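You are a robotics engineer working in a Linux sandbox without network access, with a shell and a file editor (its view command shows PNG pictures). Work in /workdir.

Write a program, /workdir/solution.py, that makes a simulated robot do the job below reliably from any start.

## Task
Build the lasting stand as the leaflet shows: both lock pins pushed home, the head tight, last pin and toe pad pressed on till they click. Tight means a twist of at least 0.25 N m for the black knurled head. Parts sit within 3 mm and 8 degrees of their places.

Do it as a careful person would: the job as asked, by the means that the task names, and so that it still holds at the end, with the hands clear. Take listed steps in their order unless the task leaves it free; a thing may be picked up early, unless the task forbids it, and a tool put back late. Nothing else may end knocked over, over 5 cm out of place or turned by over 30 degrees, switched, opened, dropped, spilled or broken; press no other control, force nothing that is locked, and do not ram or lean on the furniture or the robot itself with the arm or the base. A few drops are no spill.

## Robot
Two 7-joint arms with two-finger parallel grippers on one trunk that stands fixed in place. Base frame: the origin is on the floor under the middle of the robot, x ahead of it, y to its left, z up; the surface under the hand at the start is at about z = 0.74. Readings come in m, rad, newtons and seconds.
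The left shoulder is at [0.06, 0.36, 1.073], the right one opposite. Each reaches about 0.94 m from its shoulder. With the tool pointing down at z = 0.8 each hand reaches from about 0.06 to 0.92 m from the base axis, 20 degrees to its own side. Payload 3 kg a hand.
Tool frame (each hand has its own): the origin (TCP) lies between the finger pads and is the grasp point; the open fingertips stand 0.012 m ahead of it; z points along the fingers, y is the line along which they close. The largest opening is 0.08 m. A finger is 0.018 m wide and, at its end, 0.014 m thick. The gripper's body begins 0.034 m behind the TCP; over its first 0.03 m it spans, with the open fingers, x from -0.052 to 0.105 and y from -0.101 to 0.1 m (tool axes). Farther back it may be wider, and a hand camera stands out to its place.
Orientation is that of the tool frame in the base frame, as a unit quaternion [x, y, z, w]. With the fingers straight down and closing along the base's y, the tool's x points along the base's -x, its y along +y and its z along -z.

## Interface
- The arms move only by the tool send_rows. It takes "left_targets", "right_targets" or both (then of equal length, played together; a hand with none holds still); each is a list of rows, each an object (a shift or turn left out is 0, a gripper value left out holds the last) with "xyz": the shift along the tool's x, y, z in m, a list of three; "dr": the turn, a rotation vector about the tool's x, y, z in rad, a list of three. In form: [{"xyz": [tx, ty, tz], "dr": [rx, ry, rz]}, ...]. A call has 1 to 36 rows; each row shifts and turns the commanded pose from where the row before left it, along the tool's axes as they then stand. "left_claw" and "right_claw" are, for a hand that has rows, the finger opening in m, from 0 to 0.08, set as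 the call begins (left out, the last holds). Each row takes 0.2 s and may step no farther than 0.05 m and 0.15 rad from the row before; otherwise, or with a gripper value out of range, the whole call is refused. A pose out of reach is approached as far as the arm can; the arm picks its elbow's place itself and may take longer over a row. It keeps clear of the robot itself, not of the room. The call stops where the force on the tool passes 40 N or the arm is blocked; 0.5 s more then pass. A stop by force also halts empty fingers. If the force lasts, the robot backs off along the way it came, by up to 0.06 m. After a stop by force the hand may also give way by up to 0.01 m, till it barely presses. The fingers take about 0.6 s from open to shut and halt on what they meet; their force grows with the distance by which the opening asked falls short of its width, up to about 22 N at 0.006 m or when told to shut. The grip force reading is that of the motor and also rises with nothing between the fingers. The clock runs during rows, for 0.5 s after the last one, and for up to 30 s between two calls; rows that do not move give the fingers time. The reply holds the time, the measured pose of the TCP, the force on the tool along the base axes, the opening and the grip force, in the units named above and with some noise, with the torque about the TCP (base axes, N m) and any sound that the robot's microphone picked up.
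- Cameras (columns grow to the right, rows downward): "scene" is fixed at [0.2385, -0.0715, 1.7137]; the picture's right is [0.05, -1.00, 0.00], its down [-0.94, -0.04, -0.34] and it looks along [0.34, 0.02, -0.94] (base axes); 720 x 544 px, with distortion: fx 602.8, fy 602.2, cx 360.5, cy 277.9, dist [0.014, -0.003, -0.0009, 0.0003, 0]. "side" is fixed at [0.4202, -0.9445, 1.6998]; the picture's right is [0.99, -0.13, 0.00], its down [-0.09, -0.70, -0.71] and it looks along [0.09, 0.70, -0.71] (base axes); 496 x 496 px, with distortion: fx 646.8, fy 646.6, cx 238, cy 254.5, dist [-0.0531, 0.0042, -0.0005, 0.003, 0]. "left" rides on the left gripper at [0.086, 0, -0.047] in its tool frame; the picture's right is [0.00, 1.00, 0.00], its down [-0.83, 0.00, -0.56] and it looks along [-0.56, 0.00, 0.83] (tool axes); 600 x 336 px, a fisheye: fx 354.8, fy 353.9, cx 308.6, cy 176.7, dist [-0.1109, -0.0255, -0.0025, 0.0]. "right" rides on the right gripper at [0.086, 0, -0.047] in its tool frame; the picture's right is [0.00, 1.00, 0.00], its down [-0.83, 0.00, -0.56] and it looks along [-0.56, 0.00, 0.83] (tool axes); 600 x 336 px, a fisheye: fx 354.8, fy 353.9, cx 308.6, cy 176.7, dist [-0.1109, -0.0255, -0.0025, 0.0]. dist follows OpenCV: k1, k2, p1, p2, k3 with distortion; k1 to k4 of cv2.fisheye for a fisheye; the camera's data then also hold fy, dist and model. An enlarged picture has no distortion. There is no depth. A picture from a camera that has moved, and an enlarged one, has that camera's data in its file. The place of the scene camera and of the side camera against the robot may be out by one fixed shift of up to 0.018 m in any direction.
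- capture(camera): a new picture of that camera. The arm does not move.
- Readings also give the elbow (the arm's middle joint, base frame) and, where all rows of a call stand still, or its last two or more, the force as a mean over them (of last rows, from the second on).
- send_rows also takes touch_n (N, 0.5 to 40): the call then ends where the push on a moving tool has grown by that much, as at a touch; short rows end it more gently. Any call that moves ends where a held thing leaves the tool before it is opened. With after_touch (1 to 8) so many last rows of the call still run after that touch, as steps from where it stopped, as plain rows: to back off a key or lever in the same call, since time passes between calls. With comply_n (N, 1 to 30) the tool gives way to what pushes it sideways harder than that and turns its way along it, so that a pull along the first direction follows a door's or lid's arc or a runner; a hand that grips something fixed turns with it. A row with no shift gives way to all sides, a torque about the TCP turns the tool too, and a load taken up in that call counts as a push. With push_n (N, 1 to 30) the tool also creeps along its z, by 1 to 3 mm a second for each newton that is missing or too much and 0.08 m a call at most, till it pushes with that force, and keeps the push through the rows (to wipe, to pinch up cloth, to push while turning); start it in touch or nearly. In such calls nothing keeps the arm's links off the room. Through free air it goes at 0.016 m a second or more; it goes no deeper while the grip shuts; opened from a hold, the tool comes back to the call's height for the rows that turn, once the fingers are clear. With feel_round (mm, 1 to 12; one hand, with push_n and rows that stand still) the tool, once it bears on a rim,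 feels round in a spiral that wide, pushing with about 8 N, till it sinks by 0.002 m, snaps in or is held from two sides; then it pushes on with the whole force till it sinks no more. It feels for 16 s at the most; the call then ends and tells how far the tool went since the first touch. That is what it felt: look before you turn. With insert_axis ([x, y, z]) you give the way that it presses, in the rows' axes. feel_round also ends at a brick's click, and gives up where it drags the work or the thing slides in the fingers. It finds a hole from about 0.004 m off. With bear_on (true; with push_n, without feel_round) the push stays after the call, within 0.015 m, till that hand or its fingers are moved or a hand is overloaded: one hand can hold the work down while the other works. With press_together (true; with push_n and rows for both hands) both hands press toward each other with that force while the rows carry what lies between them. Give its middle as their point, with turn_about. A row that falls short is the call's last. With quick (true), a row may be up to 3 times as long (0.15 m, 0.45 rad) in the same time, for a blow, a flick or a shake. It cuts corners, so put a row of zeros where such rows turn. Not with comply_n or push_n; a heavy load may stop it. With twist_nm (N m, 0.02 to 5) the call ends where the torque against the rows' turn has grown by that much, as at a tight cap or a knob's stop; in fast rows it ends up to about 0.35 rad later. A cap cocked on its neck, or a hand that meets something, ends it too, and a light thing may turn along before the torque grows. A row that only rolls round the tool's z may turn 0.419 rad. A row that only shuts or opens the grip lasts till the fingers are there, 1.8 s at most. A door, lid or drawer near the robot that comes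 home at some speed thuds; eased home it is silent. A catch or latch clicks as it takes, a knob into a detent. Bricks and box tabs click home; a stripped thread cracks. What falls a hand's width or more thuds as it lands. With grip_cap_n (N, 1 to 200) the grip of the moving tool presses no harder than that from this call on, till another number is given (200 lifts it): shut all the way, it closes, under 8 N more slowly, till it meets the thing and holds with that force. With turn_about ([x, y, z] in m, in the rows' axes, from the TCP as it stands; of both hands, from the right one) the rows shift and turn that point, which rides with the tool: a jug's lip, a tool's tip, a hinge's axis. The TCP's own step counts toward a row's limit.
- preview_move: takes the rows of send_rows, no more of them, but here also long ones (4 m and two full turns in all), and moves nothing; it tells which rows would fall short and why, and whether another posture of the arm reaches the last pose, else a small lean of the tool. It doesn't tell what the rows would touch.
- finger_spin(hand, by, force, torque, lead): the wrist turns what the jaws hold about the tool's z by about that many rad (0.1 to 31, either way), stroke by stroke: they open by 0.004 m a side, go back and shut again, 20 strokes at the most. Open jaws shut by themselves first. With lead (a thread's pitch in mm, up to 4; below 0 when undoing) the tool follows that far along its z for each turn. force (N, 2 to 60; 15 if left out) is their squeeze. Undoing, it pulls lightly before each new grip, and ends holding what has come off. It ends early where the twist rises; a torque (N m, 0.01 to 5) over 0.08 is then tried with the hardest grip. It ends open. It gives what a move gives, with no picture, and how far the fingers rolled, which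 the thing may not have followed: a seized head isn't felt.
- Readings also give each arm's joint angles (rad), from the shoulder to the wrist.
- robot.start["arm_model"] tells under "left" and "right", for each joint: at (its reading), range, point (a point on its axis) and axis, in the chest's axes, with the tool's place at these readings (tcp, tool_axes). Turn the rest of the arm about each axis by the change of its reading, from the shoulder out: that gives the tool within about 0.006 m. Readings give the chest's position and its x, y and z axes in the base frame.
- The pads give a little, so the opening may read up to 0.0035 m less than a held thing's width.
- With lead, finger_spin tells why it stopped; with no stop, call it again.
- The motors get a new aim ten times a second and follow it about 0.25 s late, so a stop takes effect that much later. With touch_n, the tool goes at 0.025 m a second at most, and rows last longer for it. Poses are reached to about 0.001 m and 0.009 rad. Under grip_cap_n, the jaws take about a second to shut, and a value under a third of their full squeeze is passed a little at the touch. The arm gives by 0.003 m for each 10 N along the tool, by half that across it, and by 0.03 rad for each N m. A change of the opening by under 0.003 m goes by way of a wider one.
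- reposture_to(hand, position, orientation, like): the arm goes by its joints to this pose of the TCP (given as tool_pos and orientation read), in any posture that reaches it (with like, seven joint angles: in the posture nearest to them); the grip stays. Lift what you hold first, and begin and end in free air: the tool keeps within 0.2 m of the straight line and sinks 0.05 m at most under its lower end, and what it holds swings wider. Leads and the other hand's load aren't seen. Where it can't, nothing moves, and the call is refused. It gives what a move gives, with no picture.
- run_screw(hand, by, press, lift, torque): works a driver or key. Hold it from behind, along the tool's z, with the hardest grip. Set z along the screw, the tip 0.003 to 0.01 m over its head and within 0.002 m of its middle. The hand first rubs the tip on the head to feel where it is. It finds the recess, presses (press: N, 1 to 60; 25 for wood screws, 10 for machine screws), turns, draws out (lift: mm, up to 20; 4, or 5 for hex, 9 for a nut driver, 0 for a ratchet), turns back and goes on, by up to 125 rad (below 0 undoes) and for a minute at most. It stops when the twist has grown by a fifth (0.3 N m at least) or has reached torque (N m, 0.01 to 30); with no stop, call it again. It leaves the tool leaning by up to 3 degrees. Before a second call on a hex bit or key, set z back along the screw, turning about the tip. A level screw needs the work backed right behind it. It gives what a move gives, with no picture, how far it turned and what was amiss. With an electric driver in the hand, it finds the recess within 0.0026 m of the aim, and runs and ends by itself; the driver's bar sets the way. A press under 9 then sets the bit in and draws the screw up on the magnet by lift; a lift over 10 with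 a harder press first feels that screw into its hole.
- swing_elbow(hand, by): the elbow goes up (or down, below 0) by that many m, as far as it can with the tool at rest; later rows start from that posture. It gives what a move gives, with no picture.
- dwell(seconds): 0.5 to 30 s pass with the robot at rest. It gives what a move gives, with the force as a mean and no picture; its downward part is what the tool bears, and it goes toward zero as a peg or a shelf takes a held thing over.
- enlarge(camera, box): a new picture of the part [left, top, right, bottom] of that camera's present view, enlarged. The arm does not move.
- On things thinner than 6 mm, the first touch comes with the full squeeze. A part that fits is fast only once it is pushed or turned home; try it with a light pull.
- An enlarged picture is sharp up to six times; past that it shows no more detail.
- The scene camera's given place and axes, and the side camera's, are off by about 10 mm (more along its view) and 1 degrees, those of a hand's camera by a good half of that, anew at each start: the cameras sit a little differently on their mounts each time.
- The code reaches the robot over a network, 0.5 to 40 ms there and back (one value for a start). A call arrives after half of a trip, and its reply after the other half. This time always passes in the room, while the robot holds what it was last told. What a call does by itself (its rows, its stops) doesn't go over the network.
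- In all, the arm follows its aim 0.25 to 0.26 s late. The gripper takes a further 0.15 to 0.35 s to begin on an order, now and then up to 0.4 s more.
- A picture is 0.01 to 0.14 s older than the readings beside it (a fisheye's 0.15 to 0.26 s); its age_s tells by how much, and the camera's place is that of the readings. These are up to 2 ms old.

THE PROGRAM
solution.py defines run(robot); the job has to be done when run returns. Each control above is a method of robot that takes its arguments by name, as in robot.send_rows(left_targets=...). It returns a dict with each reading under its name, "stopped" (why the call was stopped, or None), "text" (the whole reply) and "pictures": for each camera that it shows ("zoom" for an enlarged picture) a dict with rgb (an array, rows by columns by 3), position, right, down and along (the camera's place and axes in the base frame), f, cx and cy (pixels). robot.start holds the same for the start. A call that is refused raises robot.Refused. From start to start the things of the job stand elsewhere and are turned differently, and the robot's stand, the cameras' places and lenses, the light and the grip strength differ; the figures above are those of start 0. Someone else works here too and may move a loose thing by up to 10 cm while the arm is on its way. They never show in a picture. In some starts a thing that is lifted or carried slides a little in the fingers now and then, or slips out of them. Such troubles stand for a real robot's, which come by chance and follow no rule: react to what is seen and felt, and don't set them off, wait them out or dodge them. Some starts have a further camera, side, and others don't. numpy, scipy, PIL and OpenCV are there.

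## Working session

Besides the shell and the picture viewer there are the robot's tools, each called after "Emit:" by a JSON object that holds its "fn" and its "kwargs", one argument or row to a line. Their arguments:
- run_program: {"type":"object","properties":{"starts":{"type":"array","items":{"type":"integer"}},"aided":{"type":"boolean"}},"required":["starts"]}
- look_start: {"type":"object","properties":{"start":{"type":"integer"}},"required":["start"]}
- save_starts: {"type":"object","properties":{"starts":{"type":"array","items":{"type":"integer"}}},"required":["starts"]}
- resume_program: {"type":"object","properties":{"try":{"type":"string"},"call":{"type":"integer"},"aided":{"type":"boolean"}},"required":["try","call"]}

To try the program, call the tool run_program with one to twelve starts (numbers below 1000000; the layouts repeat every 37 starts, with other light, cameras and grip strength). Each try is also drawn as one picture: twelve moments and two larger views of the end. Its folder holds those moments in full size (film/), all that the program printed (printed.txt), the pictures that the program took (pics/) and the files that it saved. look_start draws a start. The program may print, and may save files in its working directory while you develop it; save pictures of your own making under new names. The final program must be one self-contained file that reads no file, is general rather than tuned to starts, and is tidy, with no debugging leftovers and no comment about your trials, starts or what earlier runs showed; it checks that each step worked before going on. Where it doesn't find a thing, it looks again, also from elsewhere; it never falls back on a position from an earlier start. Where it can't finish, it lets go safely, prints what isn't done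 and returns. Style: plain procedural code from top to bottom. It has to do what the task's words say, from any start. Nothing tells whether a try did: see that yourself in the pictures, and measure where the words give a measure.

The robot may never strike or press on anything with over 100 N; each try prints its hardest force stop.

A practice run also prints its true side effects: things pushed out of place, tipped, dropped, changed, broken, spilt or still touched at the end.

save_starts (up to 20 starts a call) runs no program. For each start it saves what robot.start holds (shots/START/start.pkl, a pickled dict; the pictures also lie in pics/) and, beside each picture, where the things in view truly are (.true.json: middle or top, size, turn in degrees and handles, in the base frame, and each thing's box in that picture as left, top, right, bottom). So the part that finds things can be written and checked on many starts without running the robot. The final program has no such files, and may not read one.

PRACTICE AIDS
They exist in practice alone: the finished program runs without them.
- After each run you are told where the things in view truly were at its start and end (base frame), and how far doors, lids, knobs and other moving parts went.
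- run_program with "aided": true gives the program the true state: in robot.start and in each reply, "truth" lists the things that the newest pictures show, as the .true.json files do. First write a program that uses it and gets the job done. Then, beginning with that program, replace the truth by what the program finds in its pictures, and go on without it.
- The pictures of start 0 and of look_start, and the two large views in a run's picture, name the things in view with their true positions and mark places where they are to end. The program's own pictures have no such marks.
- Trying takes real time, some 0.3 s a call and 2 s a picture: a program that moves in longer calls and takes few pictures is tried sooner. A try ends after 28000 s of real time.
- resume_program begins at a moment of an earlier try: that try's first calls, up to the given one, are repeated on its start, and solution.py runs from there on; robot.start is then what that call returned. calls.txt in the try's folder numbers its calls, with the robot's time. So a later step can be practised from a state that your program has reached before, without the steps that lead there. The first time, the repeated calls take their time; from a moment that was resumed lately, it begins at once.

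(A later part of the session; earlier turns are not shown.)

```bash
cd /workdir && cat dev/src/f_handling.py
```

```text
# ---------------------------------------------------------------- handling parts

def travel(job, hand, goal, load=None, **options):
    """Goes to a goal by way of a point above it, where the arm is straightened. A load tries the low way first."""
    arm = job.arms[hand]
    heights = pose(np.outer(np.linspace(1, 0, 6), Z * np.clip(BOARD + 300 - goal[2, 3], 0, 100))) @ goal
    above = heights[np.argmax(np.isfinite(solve_arm(arm, heights)[1]))]
    for target in [goal, above, goal][load is None:]:
        if glide(job, hand, route(job, hand, target, load), 25 if load else 42, rests=2, **options)["stopped"]:
            break
        if target is above:
            straighten(job, hand, above)
        elif norm((tool_pose(job, hand) - goal)[:3, 3]) < 10 and joint_room(arm, joints_now(job, hand)) > 0.08:
            return True
    return False


def park(job, hand):
    if any(travel(job, hand, watch_pose(job, hand)) for _ in range(3)):
        set_claw(job, hand, 80)


def let_go(job, hand, claw, way_back=APPROACH):
    set_claw(job, hand, max(claw, opening(job, hand) + 7))
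    glide(job, hand, [tool_pose(job, hand) @ pose(-way_back * Z)], 8)


def holds(job, hand, part):
    """Whether the fingers still hold the part; if so, its pose follows the tool."""
    part.pose = tool_pose(job, hand) @ part.grip
    return opening(job, hand) > 3


def pick_up(job, part, move):
    """Grips a part, after a last look at it from close by."""
    hand, planned, back = move.hand, part.pose, pose(-move.approach * Z)
    if not travel(job, hand, move.pick @ back, claw=move.claws[0]):
        return False
    views = look(job, HANDS, middle_of(part), part.shape.radius + 15)
    share = best_fit(job, views, part, [planned])
    lay_flat(job, views, part)
    goal = nearest_fold(part.shape, part.pose, planned) if part.shape.folds > 8 else part.pose
    goal = goal @ inv(planned) @ move.pick
    if share < 0.4 or norm((goal - move.pick)[:3, 3]) > 6 or turn_between(goal, move.pick) > 12:
        return False
    glide(job, hand, [goal @ back, goal], 5, touch_n=6)
    if norm((tool_pose(job, hand) - goal)[:3, 3]) < 4:
        set_claw(job, hand, 0)
        least = move.width - 4.5 if move.approach == APPROACH else 3
        if least < opening(job, hand) < move.width + 2.5:
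            part.grip = inv(goal) @ part.pose
            return True
        set_claw(job, hand, move.claws[0])
    glide(job, hand, [goal @ back], 8)
    return False


def draw_off(job, hand, part):
    """Draws a held part back from its parent along their axis, unless it sticks."""
    goal = release_pose(job, part)
    way = max(STEPS[part.name].clear + 14 - off_goal(part, goal)[0], 10) * goal[:3, 2]
    return not glide(job, hand, [pose(way) @ tool_pose(job, hand)], 4, touch_n=10)["stopped"]


def lift(job, part, move):
    """Takes a gripped part up, or off its parent. If it snags, the hand lets go."""
    hand, tool = move.hand, tool_pose(job, move.hand)
    if is_engaged(job, part):
        freed = draw_off(job, hand, part)
    elif move.approach == APPROACH:
        freed = not glide(job, hand, [pose(LIFT * Z) @ tool], 5)["stopped"]
    else:
        freed = not glide(job, hand, way_out(job, hand, part), 4, touch_n=15)["stopped"]
    if not freed:
        let_go(job, hand, move.claws[0], max(move.approach + (inv(tool) @ tool_pose(job, hand))[2, 3], 20))
    return freed


def measure_held(job, hand, part, parent=None):
    """Sees how a part sits in the fingers, and in the same pictures how its parent stands."""
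    if not holds(job, hand, part):
        return False
    expected, tool = part.pose, tool_pose(job, hand)
    views = look(job, HANDS, (expected[:3, 3] + middle_of(part)) / 2 - 15 * Z, 50 + part.shape.radius / 2)
    adjust(job, views, [part], [free(part, 1, 0.01), *map(wobble, views)], (1.5, 1, 0.7))
    unturned, share = part.pose, share_shown(job, views, part)
    turned_share = best_fit(job, views, part, [expected])
    if turned_share < 0.6:
        fitted = part.pose
        inspect(job, views, part, tool @ about(Y, np.arange(-70, 71, 5)) @ part.grip, (12, 12, 12))
        turned_share = best_fit(job, views, part, [fitted, part.pose], (0.7, 0.5))
    if max(share, turned_share) < 0.4:
        part.pose = expected
        return False
    if turned_share < share + (0.1 if off_goal(part, expected)[2] > 3 else 0.01):
        part.pose = unturned
    if parent:
        compare(job, views, part, parent)
    part.grip = inv(tool) @ part.pose
    return True


def put_down(job, hand, part, goal, claw):
    """Sets a held part down on the board, till it is felt to touch.
    If it has turned in the fingers, the hand makes up for that where it has the room."""
    tool = goal @ inv(part.grip)
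    travel(job, hand, pose(20 * Z) @ tool, part)
    if measure_held(job, hand, part):
        goal = nearest_fold(part.shape, goal, part.pose)
        just_above = pose([5 * Z]) @ goal
        if rate_placing(job, terrain(job, part), hand, part, part.grip, opening(job, hand), just_above) < np.inf:
            tool = goal @ inv(part.grip)
    if holds(job, hand, part):
        glide(job, hand, [pose(15 * Z) @ tool, pose(3 * Z) @ tool], 4, touch_n=5)
        glide(job, hand, [pose(-8 * Z) @ tool], 0.8, touch_n=3)
    holds(job, hand, part)
    let_go(job, hand, claw)


def put_aside(job, hand, part):
    """Sets a held part down on a free spot, in the easiest way that its present grip allows."""
    maps = terrain(job, part)
    resting = pose(free_spots(job, maps, part)[0]) @ resting_poses(part.shape, STEPS[part.name].sides, 12)
    for goals in (resting[:, None] @ all_round(part.shape.folds)).reshape(-1, 4, 4), poses_aside(job, maps, part):
        costs = rate_placing(job, maps, hand, part, part.grip, opening(job, hand), goals)
        if costs.min() < np.inf:
            break
    put_down(job, hand, part, goals[np.argmin(costs)], 0)


def push(job, hand, part, goal, short, pace, force):
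    """Pushes a held part toward a goal till it is so far short of it, or till that force is felt."""
    return glide(job, hand, [goal @ pose(short * Z) @ inv(part.grip)], pace, touch_n=force)["stopped"]


def feel_for_hole(job, hand, goal, force):
    axis = -goal[:3, 2] @ tool_pose(job, hand)[:3, :3]
    send(job, hand, [], rests=6, push_n=force, feel_round=2.5, insert_axis=axis.tolist())


def tap_round(job, hand, part, goal, force, heading):
    """Where a push has stalled on an edge, pushes gently from spots round about till the part gets past it."""
    stalled = off_goal(part, goal)[0]
    for k in range(1, 13):
        spot = goal @ pose(moved(about(Z, heading + 137.5 * k), 0.4 * np.sqrt(k) * X))
        lifted = [pose(2 * goal[:3, 2]) @ part.pose, spot @ pose((stalled + 2) * Z)]
        glide(job, hand, lifted @ inv(part.grip), 2, rests=1, touch_n=8)
        push(job, hand, part, spot, stalled - 5, 0.6, force)
        if not holds(job, hand, part) or off_goal(part, goal)[0] < stalled - 3:
            break


def line_up(job, hand, part, goal, gap):
    """Moves a held part onto a goal's axis, a gap short of the goal; if it is nearer, it draws back first."""
    for _ in range(4):
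        drawn_back = pose(max(gap - off_goal(part, goal)[0], 0) * goal[:3, 2]) @ part.pose
        reply = glide(job, hand, [drawn_back, goal @ pose(gap * Z)] @ inv(part.grip), 4, rests=2, touch_n=6)
        if reply["stopped"] or not holds(job, hand, part) or off_goal(part, goal)[1] < 0.45:
            break


def can_follow(job, part, move, goal):
    """Whether the hand has the room to make up for how far a part has turned in the fingers."""
    tool = goal @ inv(part.grip)
    if turn_between(tool, move.place) < 10:
        return True
    return rate(job, terrain(job, part), tool[None], np.array([move.width]))[HANDS.index(move.hand), 0] < np.inf


def slide_home(job, part, move):
    """Lines a held part up with its parent and pushes it on, looking again after each move. The white pin is only
    pushed lightly, as far as it goes freely, since a hard push at the toe would turn the whole stand."""
    hand, step, lightly = move.hand, STEPS[part.name], part.name == "white pin"
    pushes, corrections, touching = 0, 0, False
    while measure_held(job, hand, part, job.things[step.parent]):
        goal = nearest_fold(part.shape, release_pose(job, part), part.pose)
        short, beside, turn = off_goal(part, goal)
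        entered, force = short < step.depth - 2 and beside < 12, step.force * (1 + pushes / (20 if lightly else 6))
        if touching and entered and short < (9 if lightly else step.slack + 0.3) and is_fast(part):
            return True
        if turn > 30 or pushes == 8 or corrections == 6 or not can_follow(job, part, move, goal):
            return False
        if entered:
            gap = short if turn > 4 and short > 4 and not corrections else None
        elif beside > 3 or turn > 8:
            gap = max(short + 2, step.depth + 3) if is_engaged(job, part) else step.clear + 4
        elif touching:
            gap = step.depth + 3 if pushes % 2 == 0 else None
        else:
            astray = beside > 0.8 + 0.2 * corrections or turn > 1.5 + 0.5 * corrections
            gap = step.depth + 3 if astray or short > step.depth + 7 else None
        if gap is not None:
            line_up(job, hand, part, goal, gap)
            corrections, touching = corrections + 1, False
            continue
        clicks, stalled = job.clicks, touching and pushes % 2 and (short > 4 or not entered)
        if part.name in CLICKING and entered:
            part.fast |= bool(push(job, hand, part, goal, -12, 0.6, 18 + pushes)) and short < step.slack
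        elif stalled and (part.name in GENTLE or pushes == 3):
            tap_round(job, hand, part, goal, force, 50 * pushes)
        elif stalled:
            feel_for_hole(job, hand, goal, force)
        elif short < 6 or not push(job, hand, part, goal, 3, min(1.5, force / 2), force):
            push(job, hand, part, goal, {"ring": 0, "white pin": -1.5}.get(part.name, -8), 0.6, force)
        part.fast |= part.name in CLICKING and job.clicks > clicks
        pushes, corrections, touching = pushes + 1, 0, True
    return False


def is_fast(part):
    return part.fast or part.name not in CLICKING


def press_in(job, pin, move):
    """Presses a lock pin that is in its hole the rest of the way home, with the tips of the shut fingers."""
    tool = pin.pose @ pose(turn=(inv(pin.pose) @ move.pick)[:3, :3])
    corners = moved(tool, np.array([[-8, 0, 10], [8, 0, 10]]))
    corner = corners[np.argmin(corners @ pin.pose[:3, 2])]
    before, beyond = moved(pin.pose, 34 * Z), moved(seat_of(job, pin), 20 * Z)
    if not travel(job, move.hand, pose(before - corner) @ tool, claw=0):
        return False
    glide(job, move.hand, [pose(beyond - corner) @ tool], 0.8, touch_n=STEPS[pin.name].force)
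    glide(job, move.hand, [pose(before - corner) @ tool], 4)
    return True


def tighten(job, hand, head):
    """Screws the head down, centring the fingers on the column before each run of strokes. The twist asked for
    has a margin over the 0.25 N m that the head needs; a smaller one if the fingers keep slipping."""
    column, head.grip = job.things["column"], None
    set_claw(job, hand, 48)
    for torque in (0.35, 0.35, 0.35, 0.32, 0.3, 0.3):
        on_axis = seat_of(job, head) @ pose(Z * (off_goal(head, seat_of(job, head))[0] + 19)) @ DOWN
        glide(job, hand, [nearest_fold(head.shape, on_axis, tool_pose(job, hand))], 3, touch_n=8)
        try:
            reply = command(job, "finger_spin", hand=hand, by=31, force=20, torque=torque, lead=1.5)
        except job.robot.Refused:
            return
        views = look(job, HANDS, middle_of(head) - 30 * Z, 80)
        if best_fit(job, views, head, [head.pose, pose(-4 * Z) @ head.pose]) < 0.3 or not is_engaged(job, head):
            return
        refit(job, views, column)
        if "torque asked" in str(reply["stopped"]):
            head.fast = off_goal(head, seat_of(job, head))[0] < 2
            return


def lower_toe(job, hand, arm):
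    """Lets the arm sag into its play on the column while it is still held, so that it doesn't drop when let go."""
    sagged = arm.pose @ pose((0, -1.5, 1)) @ about(X, 4.3 - np.degrees(arm.pose[2, 1]))
    glide(job, hand, [sagged @ inv(arm.grip)], 0.5, rests=2, touch_n=8)
    holds(job, hand, arm)


def bring_to_seat(job, part, move, goal, in_place):
    """Takes a held part to its seat. If it doesn't go on far enough to stay there, it is put down again."""
    hand, step = move.hand, STEPS[part.name]
    arrived = in_place or travel(job, hand, goal @ pose((step.clear + 14) * Z) @ inv(part.grip), part)
    if arrived and slide_home(job, part, move):
        if part.name == "head":
            tighten(job, hand, part)
        elif part.name == "arm":
            lower_toe(job, hand, part)
    elif holds(job, hand, part):
        job.failures[hand].append(move.place)
        stays = is_engaged(job, part) and off_goal(part, release_pose(job, part))[0] < step.depth / 2
        if arrived and not stays:
            draw_off(job, hand, part)
        if holds(job, hand, part) and not is_engaged(job, part):
            return put_aside(job, hand, part)
    let_go(job, hand, move.claws[1])


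def carry_out(job, move):
    """Makes one move of a part and takes the hand back to where it waits."""
    part, hand, in_place = move.part, move.hand, move.seating and is_engaged(job, move.part)
    goal, part.fast = move.place @ inv(move.pick) @ part.pose, False
    pressing = in_place and part.name in LOCK_PINS and off_goal(part, goal)[2] < 12
    if not (press_in if pressing else pick_up)(job, part, move):
        job.failures[hand].append(move.pick)
    elif not pressing and (in_place or lift(job, part, move)) and holds(job, hand, part):
        if move.seating:
            bring_to_seat(job, part, move, goal, in_place)
        else:
            put_down(job, hand, part, goal, move.claws[1])
    part.grip = None
    park(job, hand)
```

```bash
cd /workdir && grep -n -i -E "force on the tool|stopped|40 N" runs/048_start175/printed.txt runs/048_start199/printed.txt | cut -c1-700 | head -20; ls runs/048_start175
```

```text
calls.txt
film
film.png
log.txt
pics
printed.txt
solution.py
st_0050.pkl
st_0134.pkl
st_0192.pkl
st_0256.pkl
st_0338.pkl
st_0383.pkl
st_0428.pkl
st_0489.pkl
st_0715.pkl
st_0747.pkl
st_0796.pkl
st_0845.pkl
st_0880.pkl
st_0931.pkl
start.pkl
v_0117_arm.jpg
v_0168_column.jpg
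v_0171_column.jpg
v_0180_column.jpg
v_0192_homecolumn.jpg
v_0214_redpin.jpg
v_0220_redpin.jpg
v_0222_redpin.jpg
v_0244_redpin.jpg
v_0256_homeredpin.jpg
v_0293_holder.jpg
v_0300_holder.jpg
v_0307_holder.jpg
v_0325_holder.jpg
v_0338_homeholder.jpg
v_0338_homeredpin.jpg
v_0361_ring.jpg
v_0365_ring.jpg
v_0371_ring.jpg
v_0383_homeredpin.jpg
v_0383_homering.jpg
v_0449_arm.jpg
v_0453_arm.jpg
v_0458_arm.jpg
v_0460_arm.jpg
v_0469_arm.jpg
v_0474_arm.jpg
v_0489_homearm.jpg
v_0489_homeredpin.jpg
v_0518_head.jpg
v_0523_head.jpg
v_0525_head.jpg
v_0532_head.jpg
v_0715_homehead.jpg
v_0715_homeredpin.jpg
v_0747_homeredpin.jpg
v_0768_lastpin.jpg
v_0772_lastpin.jpg
v_0774_lastpin.jpg
v_0783_lastpin.jpg
v_0796_homelastpin.jpg
v_0796_homeredpin.jpg
v_0820_post.jpg
v_0825_post.jpg
v_0834_post.jpg
v_0845_homepost.jpg
v_0845_homeredpin.jpg
v_0865_whitepin.jpg
v_0901_whitepin.jpg
v_0905_whitepin.jpg
v_0907_whitepin.jpg
v_0912_whitepin.jpg
v_0918_whitepin.jpg
v_0931_homeredpin.jpg
v_0931_homewhitepin.jpg
v_0951_pad.jpg
v_0954_pad.jpg
v_0959_pad.jpg
v_0971_homepad.jpg
v_0971_homeredpin.jpg
v_0971_homewhitepin.jpg
```

```bash
cd /workdir && grep -n -E "finger_spin" -A1 runs/048_start175/log.txt | cut -c1-900 | head -30; echo; cd dev; python3 lg.py 048_start175 515 750 | cut -c1-260 | head -60
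```

```text
== 048_start175 86 71[19.1 1.2 0.9]|84 72[8.8 0.2 0.4]|r 4.00 |84 75[4.5 0.6 0.2]|r sank|84 72[-0.1 2.2 1]|finger r the force on the tool passed its limit at 40 N (the readings are from after the stop) op 48.2 00|finger r None op 55.3 16.75|finger r None op 55
715 red pin right [0 -7 23] w22 -39>-35:r 4 |PRESS True|R [0.8 1.2 2.6] 82|
747 last pin right [-0 0 36] w10 0>-0:
```

```bash
cd /workdir && for d in runs/048_start* runs/042_start*; do echo "$d: $(grep -E 'finger_spin' $d/log.txt | cut -c1-230 | tr '\n' '|')"; done | cut -c1-700
```

```text
runs/048_start167: 
runs/048_start168: 
runs/048_start169: 
runs/048_start170: 
runs/048_start171: 
runs/048_start172: 
runs/048_start173: 
runs/048_start174: 
runs/048_start175: 
runs/048_start176: 
runs/048_start178: 
runs/048_start199: 
runs/042_start156: 
runs/042_start157: 
runs/042_start158: 
runs/042_start159: 
runs/042_start160: 
runs/042_start161: 
runs/042_start162: 
runs/042_start163: 
runs/042_start164: 
runs/042_start165: 
runs/042_start166: 
runs/042_start177: 
```

```bash
cd /workdir && grep -n -E "finger" runs/048_start175/log.txt | cut -c1-900 | head; echo; for d in runs/048_start* runs/042_start*; do echo "$d: $(grep -E 'finger' $d/log.txt | cut -c1-200 | tr '\n' '|')"; done | cut -c1-600
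```

```text
104:  537      finger r  the force on the tool passed its limit at 40 N (the readings are from after the stop); the commanded pose is now the measured one F [ 0.2 -0.6  0.6] op 48.2 0.00
105:  599      finger r  None F [ 0.  -0.7 -0.4] op 55.3 16.75
106:  663      finger r  None F [-0.2 -0.3  0.5] op 55.3 15.53
107:  665      finger r  the force on the tool passed its limit at 40 N (the readings are from after the stop); the commanded pose is now the measured one F [-0.6 -0.9 -1.3] op 37.6 0.00
108:  703      finger r  the twist at the wrist rose to the torque asked for F [0.4 0.3 0.2] op 57.8 5.88

runs/048_start167:   635      finger l  None F [-0.2  0.7 -0.3] op 56.6 17.80|  703      finger l  None F [ 0.7 -0.3  0.1] op 55.4 15.71|  744      finger l  the twist at the wrist rose to the torque asked for F [-0.1 -0.2 -0.3] op 56.2 5.03|
runs/048_start168:   528      finger l  None F [-0.7  0.2  0. ] op 57.7 19.20|  595      finger l  None F [-0.1 -1.5 -0.2] op 55.5 15.71|  635      finger l  the twist at the wrist rose to the torque asked for F [0.  0.1 0.1] op 56.1 3.68|
runs/048_start169:   478      finger r  None F [-0.2  0.   0.3] op 57.3 18.50|  542      finger r  None F [-0.2 -0.1  1.1] op 57.0 15.53|  577      finger r  the twist at the wrist rose to the torque asked for F [ 0.4  0.4 -0.6] op 56.5 4.33|
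runs/048_start170:   570      finger l  None F [0.3 0.7 0. ] op 57.7 17.98|  637      finger l  None F [0.2 0.3 1.2] op 57.7 15.71|  676      finger l  the twist at the wrist rose to the torque asked for F [-0.5  0.9 -0.1] op 57.5 4.54|
runs/048_start171:   590      finger r  None F [-0.2 -0.9 -0.5] op 57.9 17.10|  656      finger r  None F [-0.6 -0.1 -0.7] op 57.9 15.71|  697      finger r  the twist at the wrist rose to the torque asked for F [-0.2 -1.  -0.1] op 57.7 5.46|
runs/048_start172:   588      finger l  None F [0.4 0.2 0.4] op 56.6 18.50|  654      finger l  None F [0.  0.3 0.1] op 55.5 15.71|  728      finger l  None F [-0.3  0.  -0.2] op 55.6 15.71|  754      finger l  the twist at the wrist rose to the torque asked for F [-0.1  0.3 -0.4] op 57.6 0.30|
runs/048_start173:   563      finger l  None F [-0.1 -0.2  0. ] op 57.3 17.80|  630      finger l  None F [-0.3  0.2  0. ] op 56.6 15.88|  670      finger l  the twist at the wrist rose to the torque asked for F [-1.  -0.5  0.3] op 56.2 5.03|
runs/048_start174:   617      finger l  None F [-1.2 -0.9  0.8] op 55.7 18.15|  685      finger l  None F [-1.   0.4  0.5] op 55.7 15.71|  726      finger l  the twist at the wrist rose to the torque asked for F [ 0.6 -0.1 -1.3] op 56.0 4.47|
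runs/048_start175:   537      finger r  the force on the tool passed its limit at 40 N (the readings are from after the stop); the commanded pose is now the measured one F [ 0.2 -0.6  0.6] op 48.2 0.00|  599      finger r  None F [ 0.  -0.7 -0.4] op 55.3 16.75|  663      finger r  None F [-0.2 -0.3  0.5] op 55.3 15.53|  665      finger r  the force on the tool passed its limit at 40 N (the readings are from after the stop); the commanded pose is now the measured one F [-0.6 -0.9 -1.3] op 37.6 0.00|  703      finger r  the twist at the wrist rose to the torque asked for F [0.4 0.3 0.2] op 57.8 
runs/048_start176:   565      finger r  None F [0.6 0.5 0.4] op 56.8 18.50|  627      finger r  None F [-1.8 -0.5 -0.5] op 55.7 15.88|  664      finger r  the twist at the wrist rose to the torque asked for F [-1.   0.7  0. ] op 55.9 4.14|
runs/048_start178:   566      finger l  None F [0.2 0.  0.6] op 57.4 19.90|  633      finger l  None F [-0.4  0.5  0.1] op 57.4 15.71|  662      finger l  the twist at the wrist rose to the torque asked for F [-0.7  0.1  0.3] op 58.2 2.83|
runs/048_start199:   594      finger l  None F [ 0.5 -0.3  0.5] op 56.7 18.33|  659      finger l  None F [-0.8  0.   0.4] op 56.7 15.71|  708      finger l  the twist at the wrist rose to the torque asked for F [0.1 0.3 0.1] op 56.7 4.42|
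runs/042_start156:   512      finger r  None F [-0.5  0.9 -1.2] op 55.4 18.50|  577      finger r  None F [-0.2 -0.9 -1. ] op 55.4 15.71|  615      finger r  the twist at the wrist rose to the torque asked for F [-0.3 -0.1  0.5] op 56.0 4.01|
runs/042_start157:   595      finger r  None F [-0.2  0.6  0.4] op 57.5 18.85|  662      finger r  None F [0.1 0.5 1. ] op 55.7 15.53|  703      finger r  the twist at the wrist rose to the torque asked for F [ 0.6 -0.6 -0.1] op 56.2 4.85|
runs/042_start158:   700      finger l  None F [-0.6  0.1 -1. ] op 56.6 18.15|  766      finger l  None F [ 0.1 -0.3  0.2] op 55.4 15.71|  804      finger l  the twist at the wrist rose to the torque asked for F [-0.7 -0.4  0.6] op 55.7 4.21|
runs/042_start159:   795      finger l  None F [-0.1  1.  -0.2] op 56.8 21.12|  862      finger l  None F [-0.3  0.5  0.2] op 56.6 15.71|  888      finger l  the twist at the wrist rose to the torque asked for F [ 0.6 -0.8  0. ] op 56.0 0.73|
runs/042_start160:   551      finger l  None F [-0.1  0.  -0.7] op 55.2 18.50|  616      finger l  None F [-0.5 -0.1 -0.2] op 55.2 15.71|  653      finger l  the twist at the wrist rose to the torque asked for F [ 0.2 -0.6 -0.3] op 56.8 3.65|
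runs/042_start161:   599      finger l  None F [ 0.  -0.7  1. ] op 57.5 18.85|  665      finger l  None F [0.6 0.3 0.4] op 57.4 15.71|  726      finger l  the twist at the wrist rose to the torque asked for F [-0.9  0.4 -1.6] op 57.5 6.72|
runs/042_start162: 
runs/042_start163:   619      finger l  None F [0.  0.  0.2] op 57.5 17.80|  689      finger l  None F [-0.1 -0.3 -0.1] op 57.5 15.71|  731      finger l  the twist at the wrist rose to the torque asked for F [-0.2  0.3  0.3] op 56.1 6.34|
runs/042_start164:   572      finger l  None F [0.3 0.3 0.2] op 56.6 18.15|  639      finger l  None F [0.8 0.1 0.1] op 55.7 16.23|  711      finger l  None F [ 0.   0.1 -0.2] op 56.2 10.98|  743      finger l  the twist at the wrist rose to the torque asked for F [0.1 0.4 0.6] op 56.9 3.04|
runs/042_start165:   568      finger l  None F [ 0.4 -0.5  0. ] op 55.6 18.33|  636      finger l  None F [-0.4  0.1 -0.2] op 55.6 15.71|  676      finger l  the twist at the wrist rose to the torque asked for F [ 0.9  0.1 -0.7] op 55.5 4.45|
runs/042_start166:   613      finger r  None F [0.2 0.1 0.3] op 56.7 18.50|  680      finger r  None F [-0.4 -0.3  0.2] op 55.7 15.71|  726      finger r  the twist at the wrist rose to the torque asked for F [ 0.5 -0.4 -0.4] op 55.7 3.65|
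runs/042_start177:   756      finger l  None F [-0.7 -0.7 -0.3] op 57.6 17.45|  821      finger l  None F [-0.3  0.1  0.3] op 57.6 15.71|  862      finger l  the twist at the wrist rose to the torque asked for F [-0.3  0.3  0.9] op 57.2 5.36|
```

```bash
cd /workdir && sed -n 95,112p runs/048_start175/log.txt | cut -c1-300; grep -n -E " (53[0-9]|66[0-9])\.[0-9]" runs/048_start175/calls.txt | cut -c1-250; echo; grep -n -B6 -A4 "40 N" runs/048_start199/log.txt runs/042_start161/log.txt | cut -c1-300; sed -n 1,200p dev/src/a_shapes.py
```

```text
  504    travel True right [-0.1  0.6 -0.4] joints [ 1.3  0.6 -0.6  2.2 -0.8  0.  -1.6] dev [-0.2 -0.1  0.  -0.1 -0.8  0.   0.6]
  509   pick True 0.85 op 36.70 gf 20.90
  518    travel True right [ 0.8 -0.6  0.4] joints [ 0.9  0.8 -0.6  1.3  0.5  1.2  0.7] dev [ 0.4  0.1 -0.6 -0.   0.5  0.1 -0.2]
  518   held sh 0.86 0.71 slid [ 0.1 -0.1  0.9] [ 0.1  0.6 -2.2] off [19.1  1.2  0.9] F [ 1.  -0.2 -1.9]
  523   held sh 0.84 0.72 slid [0.2 0.1 0.1] [-0.1  0.  -0. ] off [8.8 0.2 0.4] F [ 0.7  0.9 -2.4]
  525      send_r r 4.00 stopped in row 6 (right hand F [ 0.8 -0.7 -2.1] op 36.7 
  525   held sh 0.84 0.75 slid [ 0.  -0.  -0.1] [-0.  0.  0.] off [4.5 0.6 0.2] F [ 0.8 -0.7 -2.1]
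  532      send_r r  stopped in row 6 (right hand): it sank and bears again, or is held from two sides; the commanded pose is now the measured one F [-0.6  0.4 -1.4] op 36.5 
  532   held sh 0.84 0.72 slid [0.  0.2 0.5] [-0.7 -0.4 -0. ] off [-0.1  2.2  1. ] F [-0.6  0.4 -1.4]
  537      finger r  the force on the tool passed its limit at 40 N (the readings are from after the stop); the commanded pose is now the measured one F [ 0.2 -0.6  0.6] op 48.2 0.00
  599      finger r  None F [ 0.  -0.7 -0.4] op 55.3 16.75
  663      finger r  None F [-0.2 -0.3  0.5] op 55.3 15.53
  665      finger r  the force on the tool passed its limit at 40 N (the readings are from after the stop); the commanded pose is now the measured one F [-0.6 -0.9 -1.3] op 37.6 0.00
  703      finger r  the twist at the wrist rose to the torque asked for F [0.4 0.3 0.2] op 57.8 5.88
  715 locate head [  3  -1 162] z[0. 0. 1.] 0.82
  715 HOME head [0.4 0.5 0.3] 0.85 True real 1120
  715 NOT HOME red pin [4.5 0.9 2.8] 0.83 False real 1123
  715 locate red pin [-20  -1  45] z[-0.2 -1.  -0. ] 0.80
379:379 532.7 s send_rows
380:380 532.7 s enlarge
381:381 532.7 s enlarge
382:382 535.0 s send_rows
383:383 536.3 s send_rows
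384:384 537.4 s finger_spin
385:385 537.4 s enlarge
386:386 537.4 s enlarge
387:387 538.5 s send_rows
392:392 663.6 s finger_spin
393:393 663.6 s enlarge
394:394 663.6 s enlarge
395:395 664.4 s send_rows
396:396 665.6 s finger_spin
397:397 665.6 s enlarge
398:398 665.7 s enlarge
399:399 667.4 s send_rows

runs/048_start199/log.txt-110-  490 PLAN head left seat [ 0. -0. 19.] w37 1>1 [16. 16.]
runs/048_start199/log.txt-111-  507   pick True 0.85 op 36.60 gf 26.10
runs/048_start199/log.txt-112-  514   held sh 0.85 0.71 slid [0.8 0.1 0.1] [-0.1 -0.4  0.1] off [18.7  2.1  0.6] F [-0.4 -0.5 -2.5]
runs/048_start199/log.txt-113-  517   held sh 0.85 0.75 slid [-0.   0.1 -0. ] [-0.   0.1  0.1] off [8.8 0.5 0.2] F [ 0.7 -0.1 -3. ]
runs/048_start199/log.txt-114-  519      send_r l 4.00 stopped in row 6 (left hand) F [-0.2  0.7 -2.8] op 36.6 
runs/048_start199/log.txt-115-  519   held sh 0.84 0.77 slid [ 0.2 -0.1 -0.2] [0.  0.1 0.1] off [5.3 0.4 0.2] F [-0.2  0.7 -2.8]
runs/048_start199/log.txt:116:  523      send_r l  stopped in row 6 (left hand): the force on the tool passed its limit at 40 N (the readings are from after the stop); the commanded pose is now the mea F [ 2.4 -1.5 -9.9] op 36.9 
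runs/048_start199/log.txt-117-  523   held sh 0.76 0.62 slid [ 7.2  1.1 -6.5] [ -1.   -0.2 -25.6] off [1.8 3.8 1.1] F [ 2.4 -1.5 -9.9]
runs/048_start199/log.txt-118-  594      finger l  None F [ 0.5 -0.3  0.5] op 56.7 18.33
runs/048_start199/log.txt-119-  659      finger l  None F [-0.8  0.   0.4] op 56.7 15.71
runs/048_start199/log.txt-120-  708      finger l  the twist at the wrist rose to the torque asked for F [0.1 0.3 0.1] op 56.7 4.42
--
runs/042_start161/log.txt-95-  508   pick True 0.83 op 37.80 gf 26.70
runs/042_start161/log.txt-96-  515    travel True left [ 1.4 -2.2  0.8] joints [-0.1  0.6  0.6  1.7 -0.4  1.  -0.4] dev [-0.5  0.1  0.6 -0.  -0.4  0.1  0.2]
runs/042_start161/log.txt-97-  515   held sh 0.85 0.71 slid [-0.1  0.4  9.9] [-0.4 -0.3 21.2] off [10.5  3.4  0.8] F [-0.1  0.3 -1.9]
runs/042_start161/log.txt-98-  519   held sh 0.85 0.71 slid [ 0.2 -0.2  0. ] [ 0.   0.  -0.2] off [9.1 0.8 0.4] F [ 0.1 -0.3 -2.7]
runs/042_start161/log.txt-99-  522      send_r l 4.00 stopped in row 4 (left hand) F [-0.4 -0.3 -1.7] op 35.9 
runs/042_start161/log.txt-100-  522   held sh 0.85 0.68 slid [ 0.2  0.1 -0.1] [ 0.   0.1 -0.2] off [5.5 0.1 0.6] F [-0.4 -0.3 -1.7]
runs/042_start161/log.txt:101:  526      send_r l  stopped in row 6 (left hand): the force on the tool passed its limit at 40 N (the readings are from after the stop); the commanded pose is now the mea F [ 0.  -0.7 -2.4] op 35.8 
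runs/042_start161/log.txt-102-  526   held sh 0.87 0.77 slid [ 0.4 -0.3  0.1] [ 0.1 -0.3 -0.1] off [-0.2  0.3  0.1] F [ 0.  -0.7 -2.4]
runs/042_start161/log.txt-103-  599      finger l  None F [ 0.  -0.7  1. ] op 57.5 18.85
runs/042_start161/log.txt-104-  665      finger l  None F [0.6 0.3 0.4] op 57.4 15.71
runs/042_start161/log.txt-105-  726      finger l  the twist at the wrist rose to the torque asked for F [-0.9  0.4 -1.6] op 57.5 6.72
"""Builds the lasting stand as its leaflet shows.

Every thing is described by convex solids. Their edges, fitted to the pictures, tell where it is, and
the same solids keep the hands clear of it. One hand works while the other watches from the side.
Lengths are in millimetres, and poses are 4 x 4 matrices in the base frame.
"""
from contextlib import suppress
from types import SimpleNamespace as Record

import cv2
import numpy as np
from numpy.linalg import inv, norm
from scipy.spatial import ConvexHull, cKDTree
from scipy.spatial.transform import Rotation, Slerp

X, Y, Z = np.eye(3)
HANDS = ("left", "right")
TABLE = 740.0
BOARD = TABLE + 14
WORK_PLACE = np.array([650, 50, BOARD])
RACK_HOLES = {"post": (65, -245, 0), "last pin": (65, -345, 11)}


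# ---------------------------------------------------------------- poses

def unit(v):
    return v / np.maximum(norm(v, axis=-1, keepdims=True), 1e-12)


def pose(place=(0, 0, 0), turn=np.eye(3)):
    place, turn = np.asarray(place, float), np.asarray(turn, float)
    result = np.zeros(np.broadcast_shapes(place.shape[:-1], turn.shape[:-2]) + (4, 4))
    result[..., :3, :3], result[..., :3, 3], result[..., 3, 3] = turn, place, 1
    return result


def turned(rotation_vector):
    return pose(turn=Rotation.from_rotvec(rotation_vector).as_matrix())


def about(axis, degrees):
    return turned(np.multiply.outer(np.radians(degrees), axis))


def all_round(count):
    return about(Z, np.arange(count) * 360 / count)


def swing(a, b):
    """The shortest turn that takes direction a to direction b."""
    axis = np.cross(a, b) + 1e-9 * Y
    return turned(unit(axis) * np.arctan2(norm(axis, axis=-1), np.sum(a * b, axis=-1))[..., None])


def moved(by, points):
    if np.ndim(points) == 1:
        return by[..., :3, :3] @ points + by[..., :3, 3]
    return points @ np.swapaxes(by[..., :3, :3], -1, -2) + by[..., None, :3, 3]


def twist_of(change):
    return np.r_[change[:3, 3], Rotation.from_matrix(change[:3, :3]).as_rotvec()]


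def angle_between(a, b):
    return np.degrees(np.arccos(np.clip(np.sum(a * b, axis=-1), -1, 1)))


def turn_between(a, b):
    return np.degrees(np.arccos(np.clip((np.sum(a[..., :3, :3] * b[..., :3, :3], axis=(-1, -2)) - 1) / 2, -1, 1)))


def lattice(reach, step):
    """Points round the origin, out to reach along each axis."""
    axes = [np.arange(-(r // step), r // step + 1) * float(step) for r in reach]
    return np.stack(np.meshgrid(*axes, indexing="ij"), -1).reshape(-1, 3)


DOWN = about(Y, 180)


# ---------------------------------------------------------------- shapes

def circle(radius, z, at=(0, 0), sides=36):
    angles = (np.arange(sides) + 0.5) * 2 * np.pi / sides
    return np.c_[at[0] + radius * np.cos(angles), at[1] + radius * np.sin(angles), np.full(sides, z)]


def oblong(width, length, z, at=(0, 0), corner=0):
    points = []
    for quarter, (sx, sy) in enumerate([(1, 1), (-1, 1), (-1, -1), (1, -1)]):
        for angle in (quarter + np.linspace(0, 1, 7 if corner else 1)) * np.pi / 2:
            points.append([at[0] + sx * (width / 2 - corner) + corner * np.cos(angle),
                           at[1] + sy * (length / 2 - corner) + corner * np.sin(angle), z])
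    return np.array(points)


def square(width, z, at=(0, 0)):
    return oblong(width, width, z, at)


def lathed(*profile, at=(0, 0), sides=36):
    return np.vstack([circle(radius, z, at, sides) for radius, z in profile])


def squared(*profile):
    return np.vstack([square(width, z) for width, z in profile])


def slab(width, length, low, high, at=(0, 0), corner=0):
    return np.vstack([oblong(width, length, z, at, corner) for z in (low, high)])


def cross_hole(radius, x, y, z):
    return circle(radius, x, (y, z))[:, [2, 0, 1]], np.sign(x) * X


def outside(points, planes):
    """How far points lie outside a convex solid (below 0: inside)."""
    return (points @ planes[:, :3].T + planes[:, 3]).max(-1)


def edge_samples(hulls, rims, step):
    """Rows of point, direction, the two faces' normals, sharpness, length and number of the solid."""
    edges = [(a, b, normal, normal, True, -1) for rim, normal in rims for a, b in zip(rim, np.roll(rim, 1, 0))]
    for number, hull in enumerate(hulls):
        normals = hull.equations[:, :3]
        for i, (face, neighbours) in enumerate(zip(hull.points[hull.simplices], hull.neighbors)):
            edges += [(face[k - 1], face[k - 2], normals[i], normals[j], normals[i] @ normals[j] < 0.85, number)
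                      for k, j in enumerate(neighbours) if j > i and normals[i] @ normals[j] < 0.9999]
    rows = []
    for a, b, first, second, sharp, number in edges:
        length = norm(b - a)
        count = int(np.ceil(length / step))
        rest = np.r_[(b - a) / length, first, second, sharp, length / count, number]
        rows.append(np.c_[a + np.outer((np.arange(count) + 0.5) / count, b - a), np.tile(rest, (count, 1))])
    return np.vstack(rows)


def skin_samples(hulls, step):
    """Rows of point, normal and number of the solid, spread over the faces."""
    rows = []
    for number, hull in enumerate(hulls):
        for face, plane in zip(hull.points[hull.simplices], hull.equations):
            count = int(np.ceil(norm(face - np.roll(face, 1, 0), axis=1).max() / step))
            i, j = np.triu_indices(count + 1)
            rows.append(np.c_[np.c_[i, j - i, count - j] @ face / count, np.tile([*plane[:3], number], (len(i), 1))])
    rows = np.vstack(rows)
    middles = np.array([hull.points.mean(0) for hull in hulls])
    rows = rows[np.argsort(-norm(rows[:, :3] - middles[rows[:, -1].astype(int)], axis=1), kind="stable")]
    return rows[np.unique(np.c_[np.round(rows[:, :3] / step), rows[:, -1]], axis=0, return_index=True)[1]]


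def make_shape(solids, rims=(), edge_step=1.5, skin_step=4.0, folds=1):
    """A shape from convex solids (each a cloud of points) and the rims of its holes.
    It looks and fits the same in so many folds about its z axis."""
    hulls = [ConvexHull(solid) for solid in solids]
    planes = [np.unique(hull.equations.round(5), axis=0) for hull in hulls]
    edges, skin = edge_samples(hulls, rims, edge_step), skin_samples(hulls, skin_step)
    for number, faces in enumerate(planes):
        edges = edges[np.isin(edges[:, -1], (number, -1)) | (outside(edges[:, :3], faces) > 0.01)]
        skin = skin[(skin[:, -1] == number) | (outside(skin[:, :3], faces) > 0.01)]
    corners = np.vstack(solids)
    middle = (corners.min(0) + corners.max(0)) / 2
    return Record(points=edges[:, :3], along=edges[:, 3:6], faces=(edges[:, 6:9], edges[:, 9:12]),
                  sharp=edges[:, 12] > 0, length=edges[:, 13], rim=edges[:, -1] < 0, skin=skin[:, :3],
                  normals=skin[:, 3:6], solids=solids, planes=planes, middle=middle,
                  radius=norm(corners - middle, axis=1).max(), folds=folds)


def lock_pin_shape(radius, length):
    knob = lathed((10.9, 0), (11.9, 1), (11.9, 22.5), (10.4, 24), sides=8)
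    return make_shape([knob, lathed((radius, 1), (radius, 2.6 - length), (radius - 1.6, -length))], folds=8)


def kit_shapes():
    """The things on the table. Each part goes into its place along its own -z."""
    plate = np.vstack([lathed((62, 0), (62, 11.5)), lathed((30, 0), (30, 11.5), at=(0, -120))])
    sheet = np.array([[x, y, z] for x, z in ((-96, 0), (55, 267), (56, 265), (-93, 0)) for y in (-210, 210)], float)
    return {
        "board": make_shape(
            [slab(300, 720, -14, 0, (-20, -45)), slab(50, 170, -1, 20, (65, -300), 6),
             slab(70, 70, -1, 25, (45, 165), 6)], [(square(24, 25, (45, 165)), Z)], 5, 20),
        "label": make_shape([slab(17, 151, -1, 0, (115.5, -45))], [], 6, 25),
        "tray": make_shape([slab(316, 267, 0, 14)], [], 6, 25),
        "leaflet": make_shape([sheet], [], 6, 25),
        "foot": make_shape(
            [squared((46, 22), (46, 62)), plate],
            [(square(22.8, 62), Z), cross_hole(4.5, -23, 0, 46), (circle(50.4, 12), Z)], 2, 8),
        "column": make_shape(
            [squared((19, 0), (22, 1.5), (22, 41)), lathed((17, 40), (17, 80)),
             squared((18, 79), (18, 119), (12, 122)), lathed((5, 121), (5, 136), (4, 138))],
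            [cross_hole(4.5, -11, 0, 24), cross_hole(4.5, 11, 0, 24)], folds=2),
        "red pin": lock_pin_shape(4, 33),
        "holder": make_shape(
            [lathed((20, 0), (20, 10)), slab(24, 40, 0, 10, (0, 30)), lathed((28, 0), (28, 22), at=(0, 66))],
            [(square(18.8, 10), Z), (circle(25, 22, (0, 66)), Z), (square(18.8, 0), -Z)]),
        "ring": make_shape([lathed((19.3, 0), (20, 0.7), (20, 11.3), (19.3, 12))],
                           [(circle(13.6, 12), Z), (circle(13.6, 0), -Z)], folds=12),
        "arm": make_shape(
```

```bash
cd /workdir && cat dev/src/b_arms.py
```

```text
# ---------------------------------------------------------------- readings and arm geometry

def command(job, control, **arguments):
    reply = getattr(job.robot, control)(**arguments)
    job.reading.update(reply)
    job.overviews.clear()
    job.clicks += sum("snap" in line for line in reply["text"].splitlines() if "heard:" in line)
    return reply


def tool_pose(job, hand):
    return pose(1000 * np.array(job.reading[hand + "_tool_pos"]),
                Rotation.from_quat(job.reading[hand + "_orientation"]).as_matrix())


def opening(job, hand):
    return 1000 * job.reading[hand + "_opening"]


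def joints_now(job, hand):
    return np.array([job.reading[hand + "_joint angles"]], float)


def read_arm(start, hand):
    model = start["arm_model"][hand]
    chest = pose(1000 * np.array(start["chest position"]), np.transpose(start["chest axes"]))
    return Record(at=np.array(model["at"]), limits=np.array(model["range"]),
                  points=moved(chest, 1000 * np.array(model["point"])),
                  axes=unit(np.array(model["axis"]) @ chest[:3, :3].T),
                  tool=chest @ pose(1000 * np.array(model["tcp"]), np.transpose(model["tool_axes"])))


def forward(arm, joints):
    """For rows of joint angles: the tool's poses, a point of each joint's axis, and the axes."""
    turn, shift = np.tile(np.eye(3), (len(joints), 1, 1)), 0
    points, axes = [], []
    for point, axis, angle in zip(arm.points, arm.axes, (joints - arm.at).T[:, :, None, None]):
        points.append(turn @ point + shift)
        axes.append(turn @ axis)
        cross = np.cross(np.eye(3), axis)
        turn = turn @ (np.eye(3) + np.sin(angle) * cross + (1 - np.cos(angle)) * (cross @ cross))
        shift = points[-1] - turn @ point
    return pose(shift, turn) @ arm.tool, np.stack(points, 1), np.stack(axes, 1)


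def bearing(arm, tools):
    return np.arctan2(tools[..., 1, 3] - arm.points[0, 1], tools[..., 0, 3] - arm.points[0, 0])


def joint_room(arm, joints):
    return np.minimum(joints - arm.limits[:, 0], arm.limits[:, 1] - joints).min(1)


def solve_arm(arm, goals):
    """Joint angles for tool poses, with the upper arm and the forearm rolled as little as can be,
    and how strained each posture is (inf: out of reach)."""
    joints = np.tile([0, 0.3, 0, 1.9, 0, 1.0, 0], (len(goals), 1))
    joints[:, 0] = bearing(arm, goals) * arm.axes[0, 2]
    for stiffness in np.outer(np.geomspace(0.3, 4e-4, 12), [0, 0, 1, 0, 1, 0]):
        tools, points, axes = forward(arm, joints)
        pointing = tools[:, :3, 2]
        error = np.c_[(goals - tools)[:, :3, 3] / 300, goals[:, :3, 2] - pointing]
        slopes = np.concatenate([np.cross(axes, tools[:, None, :3, 3] - points) / 300,
                                 np.cross(axes, pointing[:, None])], 2)[:, :6]
        step = np.linalg.solve(slopes @ slopes.transpose(0, 2, 1) + np.diag(stiffness + 1e-3),
                               slopes @ error[..., None] - (stiffness * joints[:, :6])[..., None])[..., 0]
        joints[:, :6] += step / np.maximum(1, np.abs(step).max(1, keepdims=True) / 0.5)
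    tools, _, axes = forward(arm, joints)
    roll = np.arctan2(np.sum(np.cross(tools[:, :3, 0], goals[:, :3, 0]) * axes[:, 6], 1),
                      np.sum(tools[:, :3, 0] * goals[:, :3, 0], 1))
    joints[:, 6] = (roll - arm.limits[6].mean() + np.pi) % (2 * np.pi) - np.pi + arm.limits[6].mean()
    room, elbow = joint_room(arm, joints), joints[:, 3]
    excess = [0.6 - room, 1.1 - elbow, np.hypot(joints[:, 2], joints[:, 4]) - 0.7, np.minimum(0.3 - joints[:, 5], 0.4)]
    strain = np.maximum(excess, 0).T @ (5, 4, 2, 8)
    reached = norm((goals - tools)[:, :3, 3], axis=1) + 100 * norm((goals - tools)[:, :3, 2], axis=1) < 2
    return joints, np.where(reached & (room > 0.16) & (elbow > 0.64), strain, np.inf)


def arm_balls(arm, joints):
    """Centres of balls, 75 mm in radius, that cover the housing on the inner side of a forearm,
    and the arm from the shoulder to the flange."""
    tools, points, axes = forward(arm, joints)
    chain = [points[:, 0], points[:, 3], points[:, 4], moved(tools, -230 * Z), moved(tools, -150 * Z)]
    links = [np.linspace(a, b, count, axis=1) for a, b, count in zip(chain, chain[1:], (4, 6, 1, 2))]
    housing = links[1][:, -3:] - 85 * np.sign(arm.points[0, 1]) * axes[:, 5:6]
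    return np.concatenate([housing, *links], 1)


# ---------------------------------------------------------------- moving

def send(job, hand, poses, rests=0, claw=None, **options):
    """One call that takes the tool from the first of these poses through the others."""
    steps = [twist_of(inv(a) @ b) for a, b in zip(poses, poses[1:])]
    rows = [{"xyz": (step[:3] / 1000).tolist(), "dr": step[3:].tolist()} for step in steps]
    if claw is not None:
        options[hand + "_claw"] = float(np.clip(claw, 0, 80)) / 1000
    return command(job, "send_rows", **{hand + "_targets": rows + [{}] * rests}, **options)


def paced(path, pace):
    """Runs of poses along a path, at most pace apart; each run is one call that eases in and out."""
    path = np.array(path)
    spans = np.maximum(norm(np.diff(path[:, :3, 3], axis=0), axis=1) / pace,
                       turn_between(path[:-1], path[1:]) / min(8, pace))
    marks = np.r_[0, np.cumsum(spans + 1e-6)]
    turns = Slerp(marks, Rotation.from_matrix(path[:, :3, :3]))
    ends = np.linspace(0, marks[-1], int(marks[-1] // 31) + 2)
    for begin, end in zip(ends, ends[1:]):
        count = int(np.ceil(end - begin + min(2, 2 * (end - begin))))
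        speeds = np.minimum(np.minimum(np.arange(count) + 1, count - np.arange(count)), 3)
        stops = np.minimum(begin + (end - begin) * np.r_[0, np.cumsum(speeds)] / speeds.sum(), marks[-1])
        yield pose(np.transpose([np.interp(stops, marks, path[:, k, 3]) for k in range(3)]), turns(stops).as_matrix())


def glide(job, hand, path, pace=25, **options):
    """Moves from where the tool is along a path, as far as nothing stops it."""
    for poses in paced([tool_pose(job, hand), *path], pace):
        reply = send(job, hand, poses, **options)
        options.pop("claw", None)
        if reply["stopped"]:
            break
    return reply


def set_claw(job, hand, width):
    return send(job, hand, [], rests=6, claw=width)


def straighten(job, hand, goal):
    """In free air, brings an arm whose joints have wandered back into its plain posture, at a goal close by."""
    plain = solve_arm(job.arms[hand], goal[None])[0]
    if np.abs(joints_now(job, hand) - plain).max() > 0.5:
        with suppress(job.robot.Refused):
            command(job, "reposture_to", hand=hand, position=(goal[:3, 3] / 1000).tolist(),
                    orientation=Rotation.from_matrix(goal[:3, :3]).as_quat().tolist(), like=plain[0].tolist())


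def sweep(job, hand, goal):
    """Poses on the straight way to a goal, rolling the way round that the wrist's range allows."""
    arm, ends = job.arms[hand], np.array([tool_pose(job, hand), goal])
    upright = inv(swing(-Z, ends[:, :3, 2])) @ ends @ DOWN
    first, last = np.arctan2(upright[:, 1, 0], upright[:, 0, 0])
    wrist_turn = solve_arm(arm, ends[1:])[0][0, 6] - joints_now(job, hand)[0, 6]
    expected = np.diff(bearing(arm, ends))[0] - wrist_turn * (arm.axes[6] @ arm.tool[:3, 2])
    last += 2 * np.pi * np.round((first + expected - last) / (2 * np.pi))
    between = np.linspace(*ends, 50)
    return (pose(between[:, :3, 3]) @ swing(-Z, unit(between[:, :3, 2]))
            @ about(Z, np.degrees(np.linspace(first, last, 50))) @ DOWN)


def watch_pose(job, hand):
    """Where a hand waits: beside the board, with its camera on the stand."""
    board = job.things["board"]
    stand = WORK_PLACE if board.pose is None else board.pose[:3, 3]
    place = np.array([440, stand[1] + 500 * np.sign(job.arms[hand].points[0, 1]), BOARD + 300])
    heading = np.degrees(np.arctan2(*(stand - place)[1::-1]))
    return pose(place) @ about(Z, heading) @ about(Y, -32) @ DOWN


def calibration_poses(job, hand):
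    """Poses well above the parts from which a hand's camera sees the foot from three sides."""
    socket, shoulder = job.things["foot"].pose[:3, 3], job.arms[hand].points[0]
    heading = np.degrees(bearing(job.arms[hand], pose(socket)))
    for side in np.array([-80, 0, 80]) * np.sign(shoulder[1]):
        tool = pose(socket) @ about(Z, heading + side) @ pose((-70, 0, 215)) @ DOWN
        out = (tool[:3, 3] - shoulder) * (1, 1, 0)
        yield pose(-unit(out) * max(norm(out) - 750, 0)) @ tool
```

```bash
cd /workdir && cp solution.py dev/solution_final_048.py && cat > solution.py <<'EOF'
import numpy as np
def show(r):
    print(r["time_s"], r.get("stopped"), np.round(r["right_tool_pos"],4), np.round(r["right_orientation"],3), r["right_joint angles"], r["right_opening"], r["right_wrist_force"], r["right_elbow"])
    print("   left", np.round(r["left_tool_pos"],4), r["left_elbow"])
def run(robot):
    show(robot.start)
    robot.capture(camera="scene")
    robot.capture(camera="left")
    r = robot.finger_spin(hand="right", by=3, force=20, torque=0.35, lead=1.5)
    show(r); print(r["text"])
    robot.capture(camera="scene")
    robot.capture(camera="left")
EOF
```

```text
(no output)
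```

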